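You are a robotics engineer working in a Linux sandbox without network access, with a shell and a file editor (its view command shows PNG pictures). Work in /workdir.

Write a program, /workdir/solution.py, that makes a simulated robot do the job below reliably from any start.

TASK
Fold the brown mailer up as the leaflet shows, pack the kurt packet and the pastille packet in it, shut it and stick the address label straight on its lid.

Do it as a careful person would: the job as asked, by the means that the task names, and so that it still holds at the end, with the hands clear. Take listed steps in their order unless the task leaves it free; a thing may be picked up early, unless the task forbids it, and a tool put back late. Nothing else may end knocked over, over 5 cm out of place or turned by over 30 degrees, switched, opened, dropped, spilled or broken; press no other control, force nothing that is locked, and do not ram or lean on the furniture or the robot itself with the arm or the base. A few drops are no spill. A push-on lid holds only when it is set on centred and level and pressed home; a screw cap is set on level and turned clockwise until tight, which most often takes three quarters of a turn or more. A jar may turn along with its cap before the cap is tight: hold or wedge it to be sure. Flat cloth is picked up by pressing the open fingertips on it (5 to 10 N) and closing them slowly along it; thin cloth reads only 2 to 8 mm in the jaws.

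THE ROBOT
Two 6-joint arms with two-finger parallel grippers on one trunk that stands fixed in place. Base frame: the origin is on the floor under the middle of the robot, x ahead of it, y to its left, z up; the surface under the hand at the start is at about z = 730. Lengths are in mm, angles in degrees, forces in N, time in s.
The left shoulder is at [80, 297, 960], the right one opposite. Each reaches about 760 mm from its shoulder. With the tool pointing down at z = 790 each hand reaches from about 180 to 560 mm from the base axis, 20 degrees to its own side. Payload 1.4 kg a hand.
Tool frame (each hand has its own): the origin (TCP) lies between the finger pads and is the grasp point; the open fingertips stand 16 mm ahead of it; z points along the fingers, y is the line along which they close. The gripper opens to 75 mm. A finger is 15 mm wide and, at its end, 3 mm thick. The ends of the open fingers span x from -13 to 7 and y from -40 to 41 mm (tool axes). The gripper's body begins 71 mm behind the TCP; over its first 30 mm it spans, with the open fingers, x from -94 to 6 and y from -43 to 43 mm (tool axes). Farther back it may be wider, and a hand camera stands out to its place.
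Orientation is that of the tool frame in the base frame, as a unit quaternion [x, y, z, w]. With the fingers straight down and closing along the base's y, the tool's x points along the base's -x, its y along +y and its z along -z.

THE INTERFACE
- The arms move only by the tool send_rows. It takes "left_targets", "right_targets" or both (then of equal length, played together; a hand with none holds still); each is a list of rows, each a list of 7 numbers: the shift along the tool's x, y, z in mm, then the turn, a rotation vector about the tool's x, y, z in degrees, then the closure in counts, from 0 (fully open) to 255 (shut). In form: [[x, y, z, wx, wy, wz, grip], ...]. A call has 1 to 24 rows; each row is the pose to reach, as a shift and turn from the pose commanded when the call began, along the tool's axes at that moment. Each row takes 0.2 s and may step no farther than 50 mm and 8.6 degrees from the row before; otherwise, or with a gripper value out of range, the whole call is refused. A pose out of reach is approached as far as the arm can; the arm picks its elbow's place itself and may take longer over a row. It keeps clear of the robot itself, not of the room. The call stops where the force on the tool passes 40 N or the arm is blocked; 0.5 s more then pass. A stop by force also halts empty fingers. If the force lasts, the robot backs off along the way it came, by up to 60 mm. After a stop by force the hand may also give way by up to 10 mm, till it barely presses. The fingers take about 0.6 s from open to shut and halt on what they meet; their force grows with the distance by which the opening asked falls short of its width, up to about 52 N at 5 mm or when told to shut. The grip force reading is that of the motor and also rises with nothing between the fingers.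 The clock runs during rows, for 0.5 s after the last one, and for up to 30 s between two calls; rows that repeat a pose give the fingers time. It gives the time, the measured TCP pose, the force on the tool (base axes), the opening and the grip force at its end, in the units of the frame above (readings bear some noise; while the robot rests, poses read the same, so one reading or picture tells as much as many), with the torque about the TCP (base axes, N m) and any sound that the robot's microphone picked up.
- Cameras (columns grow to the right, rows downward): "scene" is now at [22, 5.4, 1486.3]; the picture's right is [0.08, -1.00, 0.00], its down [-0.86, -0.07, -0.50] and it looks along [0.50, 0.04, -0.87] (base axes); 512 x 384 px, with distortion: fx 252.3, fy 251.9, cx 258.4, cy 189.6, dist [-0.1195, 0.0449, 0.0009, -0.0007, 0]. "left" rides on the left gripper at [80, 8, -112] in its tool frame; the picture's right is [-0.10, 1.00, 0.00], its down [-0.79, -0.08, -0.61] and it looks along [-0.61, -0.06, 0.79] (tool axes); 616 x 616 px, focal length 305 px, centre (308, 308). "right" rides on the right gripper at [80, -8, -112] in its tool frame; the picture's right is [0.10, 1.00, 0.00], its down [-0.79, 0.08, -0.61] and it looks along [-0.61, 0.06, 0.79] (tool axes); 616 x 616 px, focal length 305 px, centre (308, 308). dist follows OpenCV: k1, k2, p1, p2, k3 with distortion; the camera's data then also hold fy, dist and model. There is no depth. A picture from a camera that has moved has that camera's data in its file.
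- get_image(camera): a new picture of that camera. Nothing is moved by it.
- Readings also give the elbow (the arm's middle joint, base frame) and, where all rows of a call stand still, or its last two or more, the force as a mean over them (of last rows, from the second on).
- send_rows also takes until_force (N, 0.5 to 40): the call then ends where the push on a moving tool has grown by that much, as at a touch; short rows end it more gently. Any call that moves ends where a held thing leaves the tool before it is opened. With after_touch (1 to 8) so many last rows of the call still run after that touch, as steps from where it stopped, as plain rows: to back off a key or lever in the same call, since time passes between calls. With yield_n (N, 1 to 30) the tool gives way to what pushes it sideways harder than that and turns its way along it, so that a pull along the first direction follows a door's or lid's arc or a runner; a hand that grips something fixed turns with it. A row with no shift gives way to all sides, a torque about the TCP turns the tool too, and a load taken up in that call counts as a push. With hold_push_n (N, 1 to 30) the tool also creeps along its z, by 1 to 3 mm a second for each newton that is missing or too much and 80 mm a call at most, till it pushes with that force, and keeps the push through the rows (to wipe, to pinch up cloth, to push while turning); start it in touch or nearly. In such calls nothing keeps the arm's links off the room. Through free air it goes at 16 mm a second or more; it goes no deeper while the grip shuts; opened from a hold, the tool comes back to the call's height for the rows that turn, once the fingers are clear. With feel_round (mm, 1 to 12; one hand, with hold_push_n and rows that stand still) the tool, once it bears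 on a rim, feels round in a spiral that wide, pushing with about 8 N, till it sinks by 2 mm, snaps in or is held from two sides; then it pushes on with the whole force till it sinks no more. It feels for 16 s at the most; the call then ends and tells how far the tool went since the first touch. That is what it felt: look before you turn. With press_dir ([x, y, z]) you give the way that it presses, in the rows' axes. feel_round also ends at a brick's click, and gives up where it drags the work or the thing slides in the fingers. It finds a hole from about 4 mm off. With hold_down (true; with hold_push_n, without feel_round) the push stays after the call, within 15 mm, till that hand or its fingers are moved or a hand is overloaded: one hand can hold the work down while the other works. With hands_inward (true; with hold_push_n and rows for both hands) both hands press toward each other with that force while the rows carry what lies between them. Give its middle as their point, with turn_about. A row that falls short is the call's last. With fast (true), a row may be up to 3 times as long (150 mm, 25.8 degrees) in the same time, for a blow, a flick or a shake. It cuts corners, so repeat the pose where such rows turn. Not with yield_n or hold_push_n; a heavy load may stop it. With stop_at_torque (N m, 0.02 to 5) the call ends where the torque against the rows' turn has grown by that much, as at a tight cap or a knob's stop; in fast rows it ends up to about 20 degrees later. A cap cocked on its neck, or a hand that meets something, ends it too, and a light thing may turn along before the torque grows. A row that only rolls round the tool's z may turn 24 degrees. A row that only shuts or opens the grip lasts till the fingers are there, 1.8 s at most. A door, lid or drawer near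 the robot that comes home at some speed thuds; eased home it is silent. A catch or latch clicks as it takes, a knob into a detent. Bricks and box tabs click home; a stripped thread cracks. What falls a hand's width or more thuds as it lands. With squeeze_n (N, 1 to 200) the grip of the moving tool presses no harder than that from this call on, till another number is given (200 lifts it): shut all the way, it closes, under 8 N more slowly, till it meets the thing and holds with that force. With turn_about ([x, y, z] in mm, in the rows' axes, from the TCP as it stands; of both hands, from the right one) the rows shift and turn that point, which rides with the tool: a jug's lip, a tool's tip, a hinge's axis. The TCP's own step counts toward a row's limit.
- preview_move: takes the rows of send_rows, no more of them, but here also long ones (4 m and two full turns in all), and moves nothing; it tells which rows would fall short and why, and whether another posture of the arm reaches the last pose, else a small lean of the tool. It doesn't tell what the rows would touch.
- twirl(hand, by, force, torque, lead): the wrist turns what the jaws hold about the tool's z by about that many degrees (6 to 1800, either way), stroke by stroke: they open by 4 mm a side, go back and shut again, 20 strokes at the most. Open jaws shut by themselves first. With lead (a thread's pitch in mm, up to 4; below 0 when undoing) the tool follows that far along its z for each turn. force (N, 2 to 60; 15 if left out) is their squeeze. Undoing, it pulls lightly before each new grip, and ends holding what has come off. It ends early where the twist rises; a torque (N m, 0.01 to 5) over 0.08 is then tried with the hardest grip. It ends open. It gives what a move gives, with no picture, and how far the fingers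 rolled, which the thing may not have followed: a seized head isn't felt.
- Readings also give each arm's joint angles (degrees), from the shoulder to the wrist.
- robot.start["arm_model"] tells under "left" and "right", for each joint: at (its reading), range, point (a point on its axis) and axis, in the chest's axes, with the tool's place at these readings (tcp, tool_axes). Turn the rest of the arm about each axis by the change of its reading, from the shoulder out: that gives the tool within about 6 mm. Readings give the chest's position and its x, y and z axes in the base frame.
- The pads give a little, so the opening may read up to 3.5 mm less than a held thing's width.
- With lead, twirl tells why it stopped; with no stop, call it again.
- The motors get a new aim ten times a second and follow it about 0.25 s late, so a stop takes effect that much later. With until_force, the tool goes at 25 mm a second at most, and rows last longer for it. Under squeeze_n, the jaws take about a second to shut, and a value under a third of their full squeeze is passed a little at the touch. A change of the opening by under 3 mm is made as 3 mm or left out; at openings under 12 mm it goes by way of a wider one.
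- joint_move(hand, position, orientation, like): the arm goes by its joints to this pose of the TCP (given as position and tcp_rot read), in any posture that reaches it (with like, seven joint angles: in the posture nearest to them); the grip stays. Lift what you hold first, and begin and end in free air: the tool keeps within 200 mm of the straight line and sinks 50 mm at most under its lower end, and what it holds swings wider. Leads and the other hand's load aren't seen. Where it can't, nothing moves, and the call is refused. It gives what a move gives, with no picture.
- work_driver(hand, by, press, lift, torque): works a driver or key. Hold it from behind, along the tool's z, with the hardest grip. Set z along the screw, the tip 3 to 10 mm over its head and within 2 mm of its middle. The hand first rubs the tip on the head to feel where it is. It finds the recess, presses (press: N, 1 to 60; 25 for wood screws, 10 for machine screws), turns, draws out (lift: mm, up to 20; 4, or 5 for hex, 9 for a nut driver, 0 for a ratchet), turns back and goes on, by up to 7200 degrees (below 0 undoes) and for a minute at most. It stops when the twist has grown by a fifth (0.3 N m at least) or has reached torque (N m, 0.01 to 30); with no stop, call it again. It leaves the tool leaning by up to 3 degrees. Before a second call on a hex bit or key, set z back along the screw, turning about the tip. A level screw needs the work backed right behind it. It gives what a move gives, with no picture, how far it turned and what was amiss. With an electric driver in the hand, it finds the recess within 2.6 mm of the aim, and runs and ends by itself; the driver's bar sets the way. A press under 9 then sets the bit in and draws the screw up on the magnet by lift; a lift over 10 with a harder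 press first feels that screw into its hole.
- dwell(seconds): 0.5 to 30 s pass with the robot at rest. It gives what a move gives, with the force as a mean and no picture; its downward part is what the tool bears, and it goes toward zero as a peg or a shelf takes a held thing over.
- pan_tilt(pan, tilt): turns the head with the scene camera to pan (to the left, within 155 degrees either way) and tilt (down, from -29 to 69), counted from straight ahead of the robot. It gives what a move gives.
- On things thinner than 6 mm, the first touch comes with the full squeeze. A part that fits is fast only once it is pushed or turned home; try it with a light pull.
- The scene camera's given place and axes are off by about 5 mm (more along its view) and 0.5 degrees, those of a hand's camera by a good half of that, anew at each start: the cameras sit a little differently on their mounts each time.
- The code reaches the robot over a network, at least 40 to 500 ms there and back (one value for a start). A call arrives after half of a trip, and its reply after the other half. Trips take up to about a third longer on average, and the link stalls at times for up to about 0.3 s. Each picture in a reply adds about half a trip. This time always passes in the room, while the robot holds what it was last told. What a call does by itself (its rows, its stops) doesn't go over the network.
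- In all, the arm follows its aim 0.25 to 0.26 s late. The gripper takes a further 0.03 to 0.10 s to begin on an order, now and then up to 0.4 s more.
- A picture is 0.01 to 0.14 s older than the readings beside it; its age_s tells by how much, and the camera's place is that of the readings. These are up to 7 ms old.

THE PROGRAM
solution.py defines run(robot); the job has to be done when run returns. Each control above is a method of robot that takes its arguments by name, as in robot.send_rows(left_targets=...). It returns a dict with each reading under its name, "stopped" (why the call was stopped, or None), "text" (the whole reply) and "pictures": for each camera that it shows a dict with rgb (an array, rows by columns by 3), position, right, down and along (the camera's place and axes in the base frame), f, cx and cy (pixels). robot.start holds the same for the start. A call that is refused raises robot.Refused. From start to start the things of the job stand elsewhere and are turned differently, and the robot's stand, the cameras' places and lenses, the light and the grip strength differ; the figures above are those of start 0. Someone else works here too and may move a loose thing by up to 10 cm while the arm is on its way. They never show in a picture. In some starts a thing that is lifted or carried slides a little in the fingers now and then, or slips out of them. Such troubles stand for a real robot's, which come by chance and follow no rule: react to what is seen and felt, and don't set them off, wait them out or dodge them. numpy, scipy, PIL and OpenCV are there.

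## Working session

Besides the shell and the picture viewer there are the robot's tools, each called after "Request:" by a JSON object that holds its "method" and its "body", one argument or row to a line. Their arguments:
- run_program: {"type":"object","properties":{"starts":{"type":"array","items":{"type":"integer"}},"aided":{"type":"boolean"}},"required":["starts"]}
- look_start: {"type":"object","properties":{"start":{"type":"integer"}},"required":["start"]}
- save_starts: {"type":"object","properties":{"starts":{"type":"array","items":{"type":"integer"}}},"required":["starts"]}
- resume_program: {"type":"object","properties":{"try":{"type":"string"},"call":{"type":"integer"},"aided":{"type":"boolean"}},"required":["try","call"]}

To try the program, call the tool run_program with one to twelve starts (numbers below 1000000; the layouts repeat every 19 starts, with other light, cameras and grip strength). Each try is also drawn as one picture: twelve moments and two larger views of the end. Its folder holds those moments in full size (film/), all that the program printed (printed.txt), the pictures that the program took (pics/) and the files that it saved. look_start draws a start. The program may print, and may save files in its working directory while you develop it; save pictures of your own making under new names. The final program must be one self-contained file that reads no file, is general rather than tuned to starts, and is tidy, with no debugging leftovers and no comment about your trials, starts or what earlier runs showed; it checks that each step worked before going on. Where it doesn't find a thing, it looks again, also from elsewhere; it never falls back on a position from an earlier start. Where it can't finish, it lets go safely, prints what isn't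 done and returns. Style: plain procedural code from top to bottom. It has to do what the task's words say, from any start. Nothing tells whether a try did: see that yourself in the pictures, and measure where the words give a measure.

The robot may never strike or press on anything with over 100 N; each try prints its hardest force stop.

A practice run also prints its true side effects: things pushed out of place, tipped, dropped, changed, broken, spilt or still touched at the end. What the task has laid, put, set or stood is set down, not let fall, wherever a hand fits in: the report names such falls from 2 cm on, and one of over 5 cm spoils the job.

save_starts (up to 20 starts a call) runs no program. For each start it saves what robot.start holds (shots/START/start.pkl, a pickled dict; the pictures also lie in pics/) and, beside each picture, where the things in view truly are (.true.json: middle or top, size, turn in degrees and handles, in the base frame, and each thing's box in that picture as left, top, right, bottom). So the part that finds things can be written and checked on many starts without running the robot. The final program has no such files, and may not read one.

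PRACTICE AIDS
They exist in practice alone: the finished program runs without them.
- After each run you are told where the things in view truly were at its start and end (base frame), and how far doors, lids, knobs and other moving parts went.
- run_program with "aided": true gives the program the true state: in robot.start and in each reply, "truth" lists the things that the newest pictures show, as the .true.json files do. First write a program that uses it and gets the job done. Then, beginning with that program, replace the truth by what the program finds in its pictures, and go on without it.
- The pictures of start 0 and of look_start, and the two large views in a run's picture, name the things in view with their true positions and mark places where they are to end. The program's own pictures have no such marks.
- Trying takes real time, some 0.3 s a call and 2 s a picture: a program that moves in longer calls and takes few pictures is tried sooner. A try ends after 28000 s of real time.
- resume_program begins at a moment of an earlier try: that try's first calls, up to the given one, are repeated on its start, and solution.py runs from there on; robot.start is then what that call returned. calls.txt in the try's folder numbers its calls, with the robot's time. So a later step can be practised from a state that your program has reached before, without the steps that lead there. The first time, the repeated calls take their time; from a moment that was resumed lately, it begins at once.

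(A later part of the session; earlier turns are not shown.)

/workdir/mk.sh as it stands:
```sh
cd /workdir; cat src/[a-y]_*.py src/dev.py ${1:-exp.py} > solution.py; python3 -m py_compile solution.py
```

```bash
cd /workdir; ls; wc -l src/*.py exp.py; cat exp.py; grep -n "" runs/060_start56/calls.txt | tail -60 | cut -c1-160
```

```text
__pycache__
ck
exp.py
exp_steps.py
exp_sweep.py
exp_trial.py
geo.py
kin.py
lg.sh
lib0.py
lib1.py
mk.sh
mont.py
pics
plot.py
runs
shots
solution.py
src
start0
v
vis.py
  400 src/a_arm.py
   84 src/b_model.py
  149 src/c_see.py
  136 src/d_calib.py
  125 src/dev.py
   96 src/e_things.py
  245 src/f_drag.py
  391 src/g_fold.py
  153 src/h_pack.py
   75 src/i_label.py
   44 exp.py
 1898 total
P4={'x':4,'y':4,'yaw':2}
def chk(spread,**least):
    move({h:stay(h,hold=1) for h in SIDE});look({**P4,**spread});t=true_box()
    for n,v in least.items():
        if t[n.replace('_',' ')]<v: raise GiveUp('truth says '+n)
def s_stand(): stand_lid_up();chk({'back':12,'lid':6,'tuck':3},back=28)
def s_back(): raise_back();chk({'back':12,'lid':4,'tuck':2},back=40)
def s_front(): raise_front();chk({'back':4,'lid':4},front=55)
MOVED={'x':12,'y':12,'yaw':6,'back':5}
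def s_carry(): carry_round();chk(MOVED)
def s_shift(): slide_to('right',S.place_for['left']);S.box.update(front=70,lid=0);chk(MOVED)
def ears(h): S.only='^[FB]|e'+h[0].upper();fold_ears(h);S.box.update(front=59,back=36);chk({},**{h+'_front_ear':75,h+'_back_ear':75})
def side(h):
    S.only='^[FB]|'+h[0].upper()
    raise_side(h)
    chk({'x':8,'y':8},**{h+'_outer':25})
def s_roll(h): S.only='^[FB]|^[oit]'+h[0].upper();roll_over(h,h=='left');seat_tabs(h);fine(h,'seated')
def s_lock(h): S.forces=1;S.only='^[oit]'+h[0].upper();lock_tabs(h);chk({})
def s_enter():
    lidonly();t=true_box()
    if t['tuck']<45: return
    tuck_in();fly({h:ready(h) for h in SIDE});chk({'x':8,'y':8,'yaw':4});both('end');heard(S.robot.dwell(seconds=4));snap('scene');both('later')
def s_label():
    t=true_box();lid=lid_top()
    if t['lid']<82:
        fly({h:route(h,at(230*ACROSS[h],-30,230),DOWN,over=TABLE+230) for h in SIDE});lid=pose((460,-170,TABLE),rz(-90))
    grip=take_label(lid);lay_label(lid,grip);fly({h:ready(h) for h in SIDE});lab('end')
STEPS=[('ready',get_ready),('lift',lift_lid_end),('front',s_front),('stand',s_stand),('back',s_back),('carry',s_carry),('earsR',lambda:ears('right')),('sideR',lambda:side('right')),
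 ('shift',s_shift),('earsL',lambda:ears('left')),('sideL',lambda:side('left')),('hold',lambda:hold_ends('right')),('rollL',lambda:s_roll('left')),('change',lambda:(change_sides(),chk({'x':8,'y':8,'yaw':4}))),('rollR',lambda:(s_roll('right'),set_for_packing(),chk({'x':6,'y':6,'yaw':3},right_inner=85,right_top=78))),
 ('pack',lambda:(pack(),fly({'left':ready('left')}),chk({'x':5,'y':5,'yaw':3}))),('wings',lambda:(lidonly(),fold_wings(),chk({'x':5,'y':5,'yaw':3},lid=30,left_wing=82,right_wing=82),both('wings'))),('tuck',lambda:(lidonly(),bend_tuck(),chk({'x':8,'y':8,'yaw':4},left_wing=82,right_wing=82),both('bent'),profile('bent'))),
 ('curl',lambda:(lidonly(),curl_tuck(),both('curled'))),('enter',s_enter),('label',s_label)]
def lidonly(): S.both=1;S.only='^[FBw]|lid|tuck'
TRACE={'tuck':4,'curl':2,'enter':2}
STOP={}
def work():
    for k,(name,f) in enumerate(STEPS):
        if k<getattr(S,'stage',0): continue
        S.trace=TRACE.get(name,0);S.only=None
        f();S.stage=k+1;checkpoint(name);say('   ',str(angles()).replace("'",'').replace(': ',''))
        if STOP.get(start_no())==name: return
def run(robot):
    begin(robot);restore(robot)
    try: work()
    except GiveUp as e: say('GAVE UP',e)
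211:211 383.9 s send_rows
212:212 386.3 s send_rows
213:213 386.4 s get_image
214:214 388.0 s send_rows
215:215 389.6 s send_rows
216:216 390.6 s send_rows
217:217 390.7 s get_image
218:218 390.9 s get_image
219:219 391.1 s get_image
220:220 393.9 s send_rows
221:221 396.3 s send_rows
222:222 398.5 s send_rows
223:223 400.7 s send_rows
224:224 401.7 s send_rows
225:225 402.8 s send_rows
226:226 403.9 s send_rows
227:227 404.9 s send_rows
228:228 405.9 s send_rows
229:229 406.9 s send_rows
230:230 407.9 s send_rows
231:231 409.5 s send_rows
232:232 411.2 s send_rows
233:233 414.2 s send_rows
234:234 417.0 s send_rows
235:235 418.4 s send_rows
236:236 419.8 s send_rows
237:237 421.5 s send_rows
238:238 422.9 s send_rows
239:239 424.3 s send_rows
240:240 425.7 s send_rows
241:241 427.1 s send_rows
242:242 429.1 s send_rows
243:243 430.5 s send_rows
244:244 431.6 s send_rows
245:245 431.7 s get_image
246:246 431.8 s get_image
247:247 432.0 s get_image
248:248 435.9 s send_rows
249:249 437.4 s send_rows
250:250 438.4 s send_rows
251:251 439.4 s send_rows
252:252 440.4 s send_rows
253:253 441.6 s send_rows
254:254 443.2 s send_rows
255:255 444.6 s send_rows
256:256 445.7 s send_rows
257:257 446.7 s send_rows
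258:258 447.7 s send_rows
259:259 449.9 s send_rows
260:260 450.7 s send_rows
261:261 452.4 s send_rows
262:262 453.6 s send_rows
263:263 455.2 s send_rows
264:264 457.6 s send_rows
265:265 458.6 s send_rows
266:266 458.7 s get_image
267:267 458.9 s get_image
268:268 459.1 s get_image
269:269 465.1 s dwell
270:270 465.2 s get_image
```

```bash
cd /workdir; cat src/h_pack.py src/i_label.py
```

```text
# ---------------------------------------------------------------- packing and shutting

def packet_grip(name):
    """The better of the two grips across a packet's width, a little short of its middle, and the room that it has."""
    packet, other = S.things[name], S.things[PACKETS[1 - PACKETS.index(name)]]
    near = np.vstack([laid(outline(S.box), place_of(S.box)), laid(np.mgrid[-25:26:25, -50:51:20].reshape(2, -1).T, np.r_[other.top[:2], other.yaw])])
    fingers = laid(np.mgrid[-45:46:90, -30:31:15].reshape(2, -1).T, np.r_[packet.top[:2], packet.yaw])
    grips = []
    for heading in packet.yaw + vec(90, -90):
        R = lean(heading, 25)
        p = touching(np.r_[packet.top[:2] + 10 * vec(cos(heading), sin(heading)), TABLE + 3], R)
        grips.append((p, R, min(cKDTree(near).query(fingers)[0].min() - 20, *(room('left', p + z * UP, R, 75) for z in (10, 90)))))
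    return max(grips, key=lambda grip: grip[2])


def take_packet(name):
    """Grips a packet and lifts it, first sliding it to where there is room for that; False if it isn't held then."""
    size = LOOKS[name].width
    seek(name, 'left')
    for _ in range(3):
        p, R, spare = packet_grip(name)
        if spare > 0:
            break
        shove(name, parking_spot(name, laid(outline(S.box, [(x, y) for x in (-150, -200) for y in (-60, 0, 60)]), place_of(S.box)), 375)[0])
    fly({'left': route('left', p + 40 * UP, R, opening=75, over=TABLE + 100)})
    move({'left': [way(p + 15 * UP, R), way(p, R, step=8, hold=1), way(p, R, opening=0, hold=5)]}, squeeze_n=25)
    say('  grip', width('left'), p, S.last['left_gripper_force'])
    move({'left': [way(p + 10 * UP, R), way(p + 95 * UP, R, hold=1)]})
    return abs(width('left') - size) < 7


def put_packet(name, x):
    R, size = lean(S.box['yaw'] - 90, 25), LOOKS[name].width
    p = touching(at(x, -4, CARD + 3), R)
    move({'left': route('left', at(-210, -35, 100), R)[:-1] + [way(at(x, -20, 100), R, step=40), way(at(x, -9, 85), R, hold=1)]})
    move({'left': [way(at(x, -4, 60), R, step=15), way(p + 8 * UP, R, step=15), way(p, R, step=4), way(p, R, -3 * UP, hold=1)]})
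    move({'left': [way(p, R, opening=size + 8, hold=2), way(p + 30 * UP, R, step=15), way(at(x, -20, 115), R, hold=1)]}, squeeze_n=200)


def pack():
    for name, x in zip(PACKETS, (-29, 33)):
        if not take_packet(name):
            raise GiveUp('the %s was not held' % name)
        put_packet(name, x)
        S.things[name] = SimpleNamespace(top=at(x, 6, CARD + LOOKS[name].height), yaw=S.box['yaw'])
        found = find_thing(take_view('left'), name, TABLE + CARD, near=at(x, 5, 0))
        say('  put', name, found and (apply(inverse(frames(S.box)['base']), found.top), found.yaw, getattr(found,'score',0)), {k:v for k,v in truth().get(name,{}).items() if k in('centre','yaw','tilt')})
        fly({'left': [way(at(-200, -40, 130), stay('left').R, step=60)]})


def on_flap(name, p, toward, camera, **angles):
    """A pinch at this point of a panel, with the fingers along one way in the panel and the camera to another."""
    T = frames({**S.box, **angles})[name]
    return apply(T, (*p, CARD / 2)), T[:3, :3] @ tool(toward, np.cross(toward, camera))


def on_wing(h, wing, lid, clear=0.0, down=0.0, **more):
    s = ACROSS[h]
    p, R = on_flap(h + ' wing', (s * 127, 208), vec(-s * sin(37), -cos(37), 0), vec(s, 0, 0), lid=lid, **{h + ' wing': wing})
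    return way(p - clear * R[:, 2], R, -down * UP, swing=8.3, **more)


def leave_wing(h, lid):
    last = on_wing(h, 84, lid - 8, 50)
    return [on_wing(h, 84, lid, down=2), on_wing(h, 84, lid, opening=24, hold=2), on_wing(h, 86, lid - 3, 28), last,
            way(last.p + along(60 * ACROSS[h], 0, 20), last.R)]


def fold_wings():
    """Pinches both wings of the lid, turns them in and lowers the lid till they are between the side walls."""
    start = S.box['lid']
    fly({h: route(h, on_wing(h, 0, start).p + along(55 * ACROSS[h], 0, 10), on_wing(h, 0, start).R, opening=50) for h in SIDE})
    move({h: [on_wing(h, 0, start, hold=1), on_wing(h, 0, start, opening=0, hold=3)] for h in SIDE})
    move({h: [on_wing(h, a, 0, down=1.5) for a in np.linspace(4, 98, 14)] + [on_wing(h, 98, 0, down=2, hold=1)] for h in SIDE})
    move({h: [on_wing(h, 98, a, down=np.interp(a, (0, 25), (2, 4))) for a in (4, 9, 14, 19, 24, 29, 34, 38, 42, 42)] for h in SIDE})
    move({h: leave_wing(h, 42) for h in SIDE})
    S.box.update({'lid': 40, 'left wing': 88, 'right wing': 88})


def bend_tuck():
    """Pinches the tuck from the side and bends it forward as far as the wrist goes."""
    def pinch(skew, tuck, clear=0.0, push=0.0, **more):
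        p, R = on_flap('tuck', (62, 284), vec(-sin(skew), -cos(skew), 0), vec(-1, 0, 0), tuck=tuck)
        return way(p - clear * R[:, 2], R, push * along(0, 1, -0.8), swing=8.3, **more)

    def farthest(skew):
        return next(a for a in range(0, 61, 2) if a == 60 or margin_of('right', pinch(skew, a)) < 2)

    skew = max(range(56, 79, 2), key=farthest)
    most, first = farthest(skew), pinch(skew, 0, 65);say('  most',most,skew)
    fly({'right': route('right', first.p, first.R, opening=60)})
    move({'right': [pinch(skew, 0, 30), pinch(skew, 0, hold=1), pinch(skew, 0, opening=0, hold=3)]})
    ways = [pinch(skew, a, push=min(a / 30, 1)) for a in np.r_[np.linspace(4, most, 9), most, most]]
    move({'right': ways + [pinch(skew, a) for a in (most - 10, 30, 22)] + [pinch(skew, 20, opening=45, hold=2), pinch(skew, 20, 70)]})
    S.box['tuck'] = 21


def upright(h, forward, aside):
    """A tool that closes from the mailer's front to its back; its top leans to the front and to its own side."""
    return turn(along(forward, 0, 0)) @ lean(S.box['yaw'] + 90 + 90 * SIDE[h], aside)


def curl_tuck():
    """The sloping back of one hand's fingers bends the tuck far under; the other hand's fingers back the lid's hinge."""
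    start, backing = S.box['tuck'], upright('left', 0, 38)

    def on_edge(tuck, push=0.0, clear=0.0):
        slope = np.interp(S.box['lid'] + tuck, (105, 130, 165), (42, 35, 10))
        R, normal = turn(along(42 - slope, 0, 0)) @ turn(along(0, 12, 0)) @ rz(S.box['yaw'] + 90) @ DOWN, along(0, cos(slope), -sin(slope))
        back = np.interp(tuck, (20, 50, 124), (20, 25, 19))
        return way(on_panel('tuck', (3, 308, 0), tuck=tuck) - clear * normal, R, push * normal, point=(-9 - 0.81 * back, 0, 16 - back))

    def behind(push=0.0, clear=0.0):
        return way(at(-2 * clear, 80 + clear, 48 + clear), backing, push * along(0, -1, -0.6))

    first = on_edge(start, clear=30)
    fly({'right': route('right', first.p, first.R, opening=0, point=first.point, over=TABLE + 225),
         'left': route('left', at(-130, 100, 90), backing, opening=0)})
    move({'left': [behind(clear=clear) for clear in (20, 10, 4, 0)], 'right': [on_edge(start, clear=clear) for clear in (30, 30, 18, 9, 3, 0)]})
    steps = [(25, 1), (32, 3.5), (40, 5.2), (48, 6.5), (56, 6.8), (65, 5.8), (75, 4.8), (85, 4.2), (95, 3.9), (105, 3.8), (115, 3.9), (124, 4),
             (124, 4), (124, 4), (110, 2.3), (92, 1), (74, 0), (60, 0)]
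    move({'right': [on_edge(*step) for step in steps], 'left': [behind(0.45 * push) for _, push in steps]})
    move({'right': [on_edge(55, clear=12), on_edge(45, clear=35)], 'left': [behind(clear=8), way(at(-40, 82, 100), backing)]})
    S.box['tuck'] = 63


def tuck_in():
    """One hand keeps the tuck bent under while the other lowers the lid and presses it home."""
    start, bearing = S.box['lid'], upright('left', 0, 38)

    def on_tuck(lid, tuck, push=0.0, draw=0.0, clear=0.0):
        T, R = frames({**S.box, 'lid': lid, 'tuck': tuck})['tuck'], upright('right', np.clip(lid + tuck - 100, 18, 48), 18)
        return way(pushing(apply(T, (5, 290, -clear)), R, T[:3, 2]), R, push * T[:3, 2] + draw * T[:3, 1], swing=8.3)

    def on_lid(lid, down=0.0, forward=0.0, clear=0.0):
        T = frames({**S.box, 'lid': lid})['lid']
        return way(pushing(apply(T, (-8, 189, -clear)), bearing, T[:3, 2]), bearing, along(0, -forward, -down))

    first = on_tuck(start, 58, clear=30)
    fly({'right': route('right', first.p, first.R, over=first.p[2])})
    move({'left': [on_lid(start, clear=clear) for clear in (25, 10, 3)], 'right': [on_tuck(start, 58, clear=clear) for clear in (20, 10, 3)]})
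    steps = [(44, 62, 0, 0, 1.5, 0.5), (44, 72, 1.2, 0, 2.5, 1), (45, 84, 2.3, 0, 3.5, 1.6), (46, 96, 3.3, 0, 4.2, 2.2), (47, 107, 4.2, 0, 4.6, 2.6),
             (49, 116, 4.8, 0.3, 5.2, 3), (52, 119, 5, 1, 5.5, 3), (56, 119, 5, 1.2, 5.5, 2.8), (61, 118, 5, 1.2, 5.5, 2.6), (66, 117, 4.8, 1.2, 5.4, 2.4),
             (70, 115, 4.6, 1.2, 5.2, 2.2), (70, 115, 4.6, 1.2, 5.2, 2.2), (71, 114, 4.6, 1, 5.5, 2.2), (71, 114, 4.6, 1, 5.5, 2.2)]
    move({'right': [on_tuck(*step[:4]) for step in steps], 'left': [on_lid(step[0], *step[4:]) for step in steps]})
    last = on_tuck(69, 98)
    move({'right': [on_tuck(70, 105, 2), last, way(last.p + along(0, -15, 6), last.R), way(last.p + along(30, -50, 50), last.R)],
          'left': [on_lid(72, 5.5, 1.2), on_lid(73, 5.5, 0.5), on_lid(74, 6), on_lid(75, 7)]})
    move({'left': [on_lid(a, down) for a, down in ((78, 8), (82, 9), (86, 10), (90, 11), (90, 13), (90, 13), (90, 13), (90, 13))]})
    move({'left': unpin('left', 70)})
    S.box.update(lid=90, tuck=90)


# ---------------------------------------------------------------- the label

def on_label(T, grip, y, z, slope, opening=0.0, pull=0.0, **more):
    """A pinch for the near end of a label that lies at T; its lower fingertip is at (y, z), and the fingers slope so."""
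    M = T[:3, :3] @ rx(-slope)
    R = tool(M @ vec(-sin(grip.skew), cos(grip.skew), 0), grip.camera * M[:, 2])
    return way(apply(T, (0, y, z)), R, -pull * T[:3, 1], opening=opening, point=(-1, -grip.camera * opening / 2, 16), swing=8.3, **more)


def scoop(T, grip):
    """Ways that bring the lower finger up under the label's overhang and shut the other on it."""
    y, z, a = -50 + 14 * cos(grip.slope), -14 * sin(grip.slope), grip.slope
    ways = [on_label(T, grip, y - gap * sin(a) - back, z - gap * cos(a), a, 66) for gap, back in ((16, 18), (16, 0), (8, 0), (0, 0))]
    ways += [on_label(T, grip, y + 6 * sin(a), z + 6 * cos(a), a, 56)]
    return ways + [on_label(T, grip, -35, 3, a, opening) for opening in (44, 32, 20, 10, 0, 0, 0)]


def spare_for(w):
    q = joints_for('right', w.p, w.R, w.point)
    return min(4 * (joint_margin(q) - 3), gap_to_stand('right', balls('right', q, w.opening)) - 8)


def label_grip(T, lid):
    """The flattest and straightest pinch that the right hand can make both at the feeder and on the lid."""
    def cost(grip):
        spare = min(map(spare_for, scoop(T, grip)[::3] + [on_label(lid, grip, -36, 4, 32, 10), on_label(lid, grip, -5, 70, 50)]))
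        return grip.slope + 0.3 * abs(grip.skew) + 4 * max(0, 5 - spare)

    return min((SimpleNamespace(camera=camera, skew=skew, slope=slope)
                for camera in (1, -1) for skew in range(-20, 46, 5) for slope in range(30, 76, 5)), key=cost)


def take_label(lid):
    """Pinches the label's overhang and peels it off the feeder."""
    label = seek('label', 'right')
    T = pose(label.top, rz(label.yaw))
    grip = label_grip(T, lid);say('  label', label.top, label.yaw, grip, truth().get('address label'))
    ways = scoop(T, grip)
    fly({'right': route('right', ways[0].p + 60 * UP, ways[0].R, opening=66, point=ways[0].point, over=TABLE + 150)})
    move({'right': [way(ways[0].p + 20 * UP, ways[0].R)] + ways[:1] * 2});lab('before')
    move({'right': ways[1:5]+ways[4:5]});lab('scooped')
    move({'right': ways[5:]});lab('pinched')
    move({'right': [on_label(T, grip, -35 + 0.5 * s, 3 + 0.87 * s, np.interp(s, (0, 40), (grip.slope, 60))) for s in range(6, 50, 10)]});lab('peeling')
    move({'right': [on_label(T, grip, -35 + 0.5 * s, 3 + 0.87 * s, 60) for s in (58, 70, 82, 96, 112, 130, 130)]});lab('peeled')
    return grip


def lay_label(lid, grip):
    """Sets the label's far end on the lid and lays it down; the left hand holds it there while the pinch lets go."""
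    def swung_down(angle, above=0.0, **more):
        return on_label(lid, grip, 50 - 85 * cos(angle), 85 * sin(angle) + above, max(32, 0.85 * angle + 4), **more)

    def dab(y, press=6):
        return pin(apply(lid, (0, y, 0)), pressing, press)

    pressing, first = upright('left', 0, 30), swung_down(55, 35)
    fly({'right': route('right', first.p, first.R, point=first.point, over=lid[2, 3] + 125) + [way(first.p, first.R, hold=2)],
         'left': route('left', apply(lid, (-70, 40, 70)), pressing, opening=0)});lab('over')
    move({'right': [swung_down(55, above) for above in (20, 10, 5, 3, 3)]});lab('touch')
    move({'right': [swung_down(a, 3) for a in (48, 40, 32, 24, 16, 9, 4)] + [swung_down(0, 4, pull=0.5, hold=1)]});lab('laid')
    move({'left': [way(apply(lid, (-10, 35, 30)), pressing)] + dab(35) + [way(apply(lid, (0, 35, 12)), pressing)] + dab(10)
          + [way(apply(lid, (0, 10, 12)), pressing)] + dab(-12, 8)});lab('held')
    move({'right': [on_label(lid, grip, -35, 4, 32, opening) for opening in (8, 14, 14)]
          + [on_label(lid, grip, y, 4, 32, 14) for y in (-42, -50, -60, -75)] + [on_label(lid, grip, -110, 40, 32, 14)]});lab('left go')
    move({'left': unpin('left', 15) + dab(-35) + unpin_from(dab(-35)[-1])})


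def unpin_from(pressed, rise=60):
    return [way(pressed.p, pressed.R, pressed.force / 3), way(pressed.p + 10 * UP, pressed.R), way(pressed.p + rise * UP, pressed.R)]


def lid_top():
    return pose(at(0, 1.7, 66), rz(S.box['yaw']))
```

```bash
cd /workdir; sh mk.sh; grep -n " 390.6 " runs/060_start56/calls.txt; ls ck | tail -30; cat src/dev.py
```

```text
216:216 390.6 s send_rows
56_307.4.pkl
56_307.6.pkl
56_312.9.pkl
56_323.2.pkl
56_327.9.pkl
56_330.2.pkl
56_331.6.pkl
56_337.6.pkl
56_338.6.pkl
56_350.3.pkl
56_389.7.pkl
56_390.6.pkl
56_406.9.pkl
56_407.9.pkl
56_423.9.pkl
56_431.6.pkl
56_458.6.pkl
56_67.6.pkl
56_70.6.pkl
56_71.7.pkl
56_74.5.pkl
56_74.9.pkl
56_87.8.pkl
56_93.5.pkl
56_93.6.pkl
56_95.4.pkl
68_21.0.pkl
cal16.pkl
cal35.pkl
cal54.pkl

# ---- development helpers
import os,re,pickle,time
np.set_printoptions(precision=1,suppress=True,linewidth=220)
def say(*a):
    open('log.txt','a').write(' '.join(str(x) for x in a)+'\n')
def note(r):
    extra=[l for l in r['text'].split('\n') if l.strip() and not l.startswith(('time_s','left_','right_','chest','head','stops so','left joints allow','right joints allow'))]
    if extra: say('  TEXT',r['time_s'],[e[:230] for e in extra])
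    if r.get('sound') or r.get('sounds'): say('  SOUND',r.get('sound'),r.get('sounds'))
    if 'truth' in r: S.truth=r['truth']
    if 'out of reach' in r['text']: raise GiveUp('short')
def start_no():
    m=re.search(r'start(\d+)',os.getcwd());return int(m.group(1)) if m else None
def truth(): return {t['name'].replace('brown mailer ',''):t for t in getattr(S,'truth',None) or S.robot.start.get('truth',[])}
def snap(c):
    r=S.robot.get_image(camera=c)
    if 'truth' in r: S.truth=r['truth']
    return r['pictures'][c]
def M(*p): return apply(S.M,p)
def Md(*d): return S.M[:3,:3]@np.array(d,float)
def true_frame():
    m=truth()['brown mailer'];S.M=pose([m['centre'][0],m['centre'][1],730],rz(m['yaw']))
SHORT={'front wall':'F','back wall':'B','lid':'lid','tuck flap':'tuck'}
for _s in('left','right'):
    for _a,_b in(('front ear','fe'),('back ear','be'),('outer wall','o'),('wall top','t'),('inner wall','i'),('lid wing','w')): SHORT[_s+' '+_a]=_b+_s[0].upper()
def angles(): return {SHORT.get(k,k):round(v['now']) for k,v in truth().items() if abs(v.get('now',0))>1}
def rep(h,tag=''):
    m=truth().get('brown mailer',{})
    say(tag,h[0],'t',S.last['time_s'],'at',apply(inverse(S.M),where(h)),'dq',true_joints(h)-S.arm[h].aim,'F',S.M[:3,:3].T@S.last[h+'_ft_force'],'w',width(h),m.get('centre'),m.get('yaw'),m.get('tilt'),str(angles()).replace("'",''))
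def checkpoint(name):
    d={k:v for k,v in vars(S).items() if k not in('robot','views')}
    pickle.dump(d,open(f'/workdir/ck/{start_no()}_{S.last["time_s"]:.1f}.pkl','wb'));say('CHECKPOINT',name,S.last['time_s'])
def restore(robot):
    import glob
    t=robot.start['time_s']
    if t<0.5: return False
    fs=glob.glob(f'/workdir/ck/{start_no()}_*.pkl');f=min(fs,key=lambda f:(round(abs(float(f.rsplit('_',1)[1][:-4])-t),1),-os.path.getmtime(f)))
    vars(S).update(pickle.load(open(f,'rb')));S.robot=robot;say('RESTORED',f,t);return True
LONG={'front wall':'front','back wall':'back','lid':'lid','tuck flap':'tuck'}
for _s in('left','right'):
    for _a,_b in(('front ear','front ear'),('back ear','back ear'),('outer wall','outer'),('wall top','top'),('inner wall','inner'),('lid wing','wing')): LONG[_s+' '+_a]=_s+' '+_b
def true_box():
    t=truth();b=dict(getattr(S,'box',None) or flat_blank(0,0,0));m=t.get('brown mailer')
    if m: b.update(x=m['centre'][0],y=m['centre'][1],yaw=m['yaw'])
    b.update({LONG[k]:v['now'] for k,v in t.items() if k in LONG});return b
def draw_fit(view,box,camera=None,size=400):
    camera=camera_pose(view) if camera is None else camera;im=view.rgb.copy();k=3 if view.name=='scene' else 1
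    if hasattr(view,'kind'): im[view.kind==0]=im[view.kind==0]//2+[0,0,70]
    e=find_edges(view,camera,box,3) if hasattr(view,'kind') else None
    im=cv2.resize(im,None,fx=k,fy=k,interpolation=cv2.INTER_CUBIC)
    for T,slab in zip(frames(box).values(),SLABS): cv2.polylines(im,[np.rint(((pixels(view,camera,apply(T,slab.mean(0)))+.5)*k-.5).clip(-4000,4000)).astype(np.int32)],True,(255,255,0),1)
    if e:
        for p in e.uv: cv2.circle(im,tuple(np.rint((p+.5)*k-.5).astype(int).tolist()),2,(0,255,0),-1)
    if k==3:
        u,v=((pixels(view,camera,vec(box['x']+30,box['y'],760)))*3).astype(int);u=np.clip(u,308,1228);v=np.clip(v,308,844);im=im[v-308:v+308,u-308:u+308]
    else: im=im[::-1,::-1]
    return cv2.resize(im,(size,size),interpolation=cv2.INTER_AREA)
def sheet(ims,path,cols=4):
    ims=list(ims)+[ims[0]*0]*(-len(ims)%cols);cv2.imwrite(path,np.vstack([np.hstack(ims[i:i+cols]) for i in range(0,len(ims),cols)])[...,::-1])
def seen(views,spread,doubt,share):
    t=true_box();S.nlook=getattr(S,'nlook',0)+1
    say('  LOOK',S.nlook,'t%.0f'%S.last['time_s'],'share %.2f'%share,' '.join('%s %.0f±%.1f(%.0f)'%(n,S.box[n],doubt[n],t[n]) for n in spread))
    sheet([draw_fit(v,S.box) for v in views],'look%02d.jpg'%S.nlook,len(views))
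    pickle.dump(([SimpleNamespace(**{k:x for k,x in vars(v).items() if k not in('red','light','kind')}) for v in views],S.err,S.mount,S.box,t,spread),open('look%02d.pkl'%S.nlook,'wb'))
_move=move
def rel(h): return apply(inverse(frames(S.box)['base']),where(h))
def brief(tag=''):
    m=truth().get('brown mailer',{});B=inverse(frames(S.box)['base'])
    if getattr(S,'slip',0) and m:
        TB=inverse(frames(true_box())['base']);say('    ',tag,*['%s on%s off%s F%s'%(h[0],apply(TB,where(h)).round().astype(int),(where(h)-stay(h).p).round().astype(int),np.round(S.last[h+'_ft_force']).astype(int)) for h in S.moved],m['centre'],m['yaw']);return
    say('   ',tag,'t%.1f'%S.last['time_s'],*['%s aim%s off%s w%.0f'%(h[0],apply(B,stay(h).p).round().astype(int),(B[:3,:3]@(where(h)-stay(h).p)).round().astype(int),width(h))+(' f%s'%(B[:3,:3]@S.last[h+'_ft_force']).round().astype(int) if getattr(S,'forces',0) else '') for h in S.moved[:1]],'box',apply(B,m.get('centre',[0,0,0])).round().astype(int),'%.0f'%wrap(m.get('yaw',0)-S.box['yaw']),' '.join('%s%d'%(k,v) for k,v in sorted(angles().items()) if not getattr(S,'only',None) or re.search(S.only,k)))
def move(ways,**o):
    k=getattr(S,'trace',0);S.moved=list(ways)
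    if not k or o.get('until_force'): return _move(ways,**o)
    ways={h:[SimpleNamespace(**{**vars(w),'hold':0}) for w in(W if isinstance(W,list) else[W]) for _ in range(w.hold+1)] for h,W in ways.items()}
    for i in range(0,max(map(len,ways.values())),k):
        try: _move({h:W[i:i+k] for h,W in ways.items() if W[i:i+k]},**o)
        finally: both('') if getattr(S,'both',0) else brief('row%d'%(i+k))
def get_picture(name): return snap(name)

def card_points(box):
    out=[];names=[]
    for (n,p),T in zip(PANELS.items(),frames(box).values()):
        lo,hi=p.outline.min(0),p.outline.max(0);g=np.mgrid[lo[0]:hi[0]:4,lo[1]:hi[1]:4].reshape(2,-1).T
        g=np.array([q for q in g if cv2.pointPolygonTest(p.outline.astype(np.float32),tuple(map(float,q)),False)>=0])
        out.append(apply(T,np.insert(g,2,1.5,axis=1)));names+=[n]*len(g)
    return np.vstack(out),names
def graze(routes,tag,least=6,first=0):
    if not hasattr(S,'box'): return
    P,names=card_points(S.box);tree=cKDTree(P);bodies={}
    for h,W in routes.items():
        worst=(99,);prev=S.arm[h]
        for i,arm in enumerate(plan_rows(h,W if isinstance(W,list) else [W])):
            for t in(.5,1):
                B=balls(h,prev.aim+(arm.aim-prev.aim)*t,arm.opening)[first:];d,k=tree.query(B[:,:3]);d=d-B[:,3];j=d.argmin()
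                g=gap_to_stand(h,balls(h,prev.aim+(arm.aim-prev.aim)*t,arm.opening))-8
                if g<worst[0]: worst=(round(g),'row',i,'stand')
                if d[j]<worst[0]: worst=(round(d[j]),'row',i,'ball',int(j+first),names[k[j]])
            prev=arm
        if worst[0]<least: say('  GRAZE',tag,'t%.0f'%S.last['time_s'],h,*worst)
if 'mock' in os.getcwd():
    _fly=fly;_go=go
    def fly(routes): graze(routes,'fly');_fly(routes)
    def go(ways,**o):
        if not o.get('fast'): graze(ways,'move',4,6)
        r=_go(ways,**o);g=gap_between(*[balls(h,S.arm[h].aim,S.arm[h].opening) for h in SIDE])
        if g<15: say('  GRAZE arms t%.0f'%S.last['time_s'],round(g),*[rel(h).round() for h in SIDE])
        return r

def fine(h,tag):
    b=true_box();B=inverse(frames(b)['base']);tip=apply(B@frames(b)[h+' inner'],(ACROSS[h]*231.5,33,1.5));z=B[:3,:3]@tool_pose(h,true_joints(h))[:3,2]
    say('    ',tag,h[0],'t%.1f'%S.last['time_s'],'o%.1f t%.1f i%.1f F%.1f B%.1f'%tuple(b[n] for n in(h+' outer',h+' top',h+' inner','front','back')),'tab x%.1f z%.1f'%(abs(tip[0]),tip[2]),'tip',apply(B,where(h)).round().astype(int),'tilt %.0f'%np.degrees(np.arcsin(z[0]*ACROSS[h])),'w%.1f g%.0f'%(width(h),S.last[h+'_gripper_force']),'boxtilt',truth().get('brown mailer',{}).get('tilt'))
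def both(tag):
    b=true_box();B=inverse(frames(b)['base'])
    say('    ',tag,'t%.1f'%S.last['time_s'],'B%.1f lid%.1f tuck%.1f wL%.1f wR%.1f'%tuple(b[n] for n in('back','lid','tuck','left wing','right wing')),'box',place_of(b),truth().get('brown mailer',{}).get('centre',[0]*3)[2],truth().get('brown mailer',{}).get('tilt'),*['%s%s off%s rot%s f%s'%(h[0],apply(B,where(h)).round().astype(int),(B[:3,:3]@(where(h)-stay(h).p)).round().astype(int),(B[:3,:3]@turn_of(tool_pose(h,true_joints(h))[:3,:3]@stay(h).R.T)).round().astype(int),(B[:3,:3]@S.last[h+'_ft_force']).round().astype(int)) for h in S.moved])

def lab(tag):
    if 'mock' in os.getcwd(): return
    snap('right');tag in('over','touch','laid','held','left go','end') and snap('left');snap('scene');t=truth().get('address label',{});b=true_box();B=inverse(frames(b)['base']);f=truth().get('label feeder',{})
    say('    LAB',tag,'t%.1f'%S.last['time_s'],t.get('centre'),t.get('yaw'),t.get('tilt'),'on box',apply(B,t.get('centre',[0,0,0])).round(),'%.0f'%wrap(t.get('yaw',0)-b['yaw']),'tip',where('right').round(),(where('right')-stay('right').p).round(),'w%.1f'%width('right'),'f',np.round(S.last['right_ft_force']),'feeder',f.get('centre'),'lid%.1f'%b['lid'],place_of(b))
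def profile(tag):
    if 'mock' in os.getcwd(): return
    views=[take_view(n) for n in('scene','left','right')];b,d,sh=fit_mailer(views,S.box,{'x':5,'y':5,'yaw':3,'lid':8,'tuck':15});t=true_box()
    say('    PROFILE',tag,'share %.2f'%sh,*['%s %.0f(%.0f)'%(n,b[n],t[n]) for n in('x','y','yaw','lid','tuck')])
```

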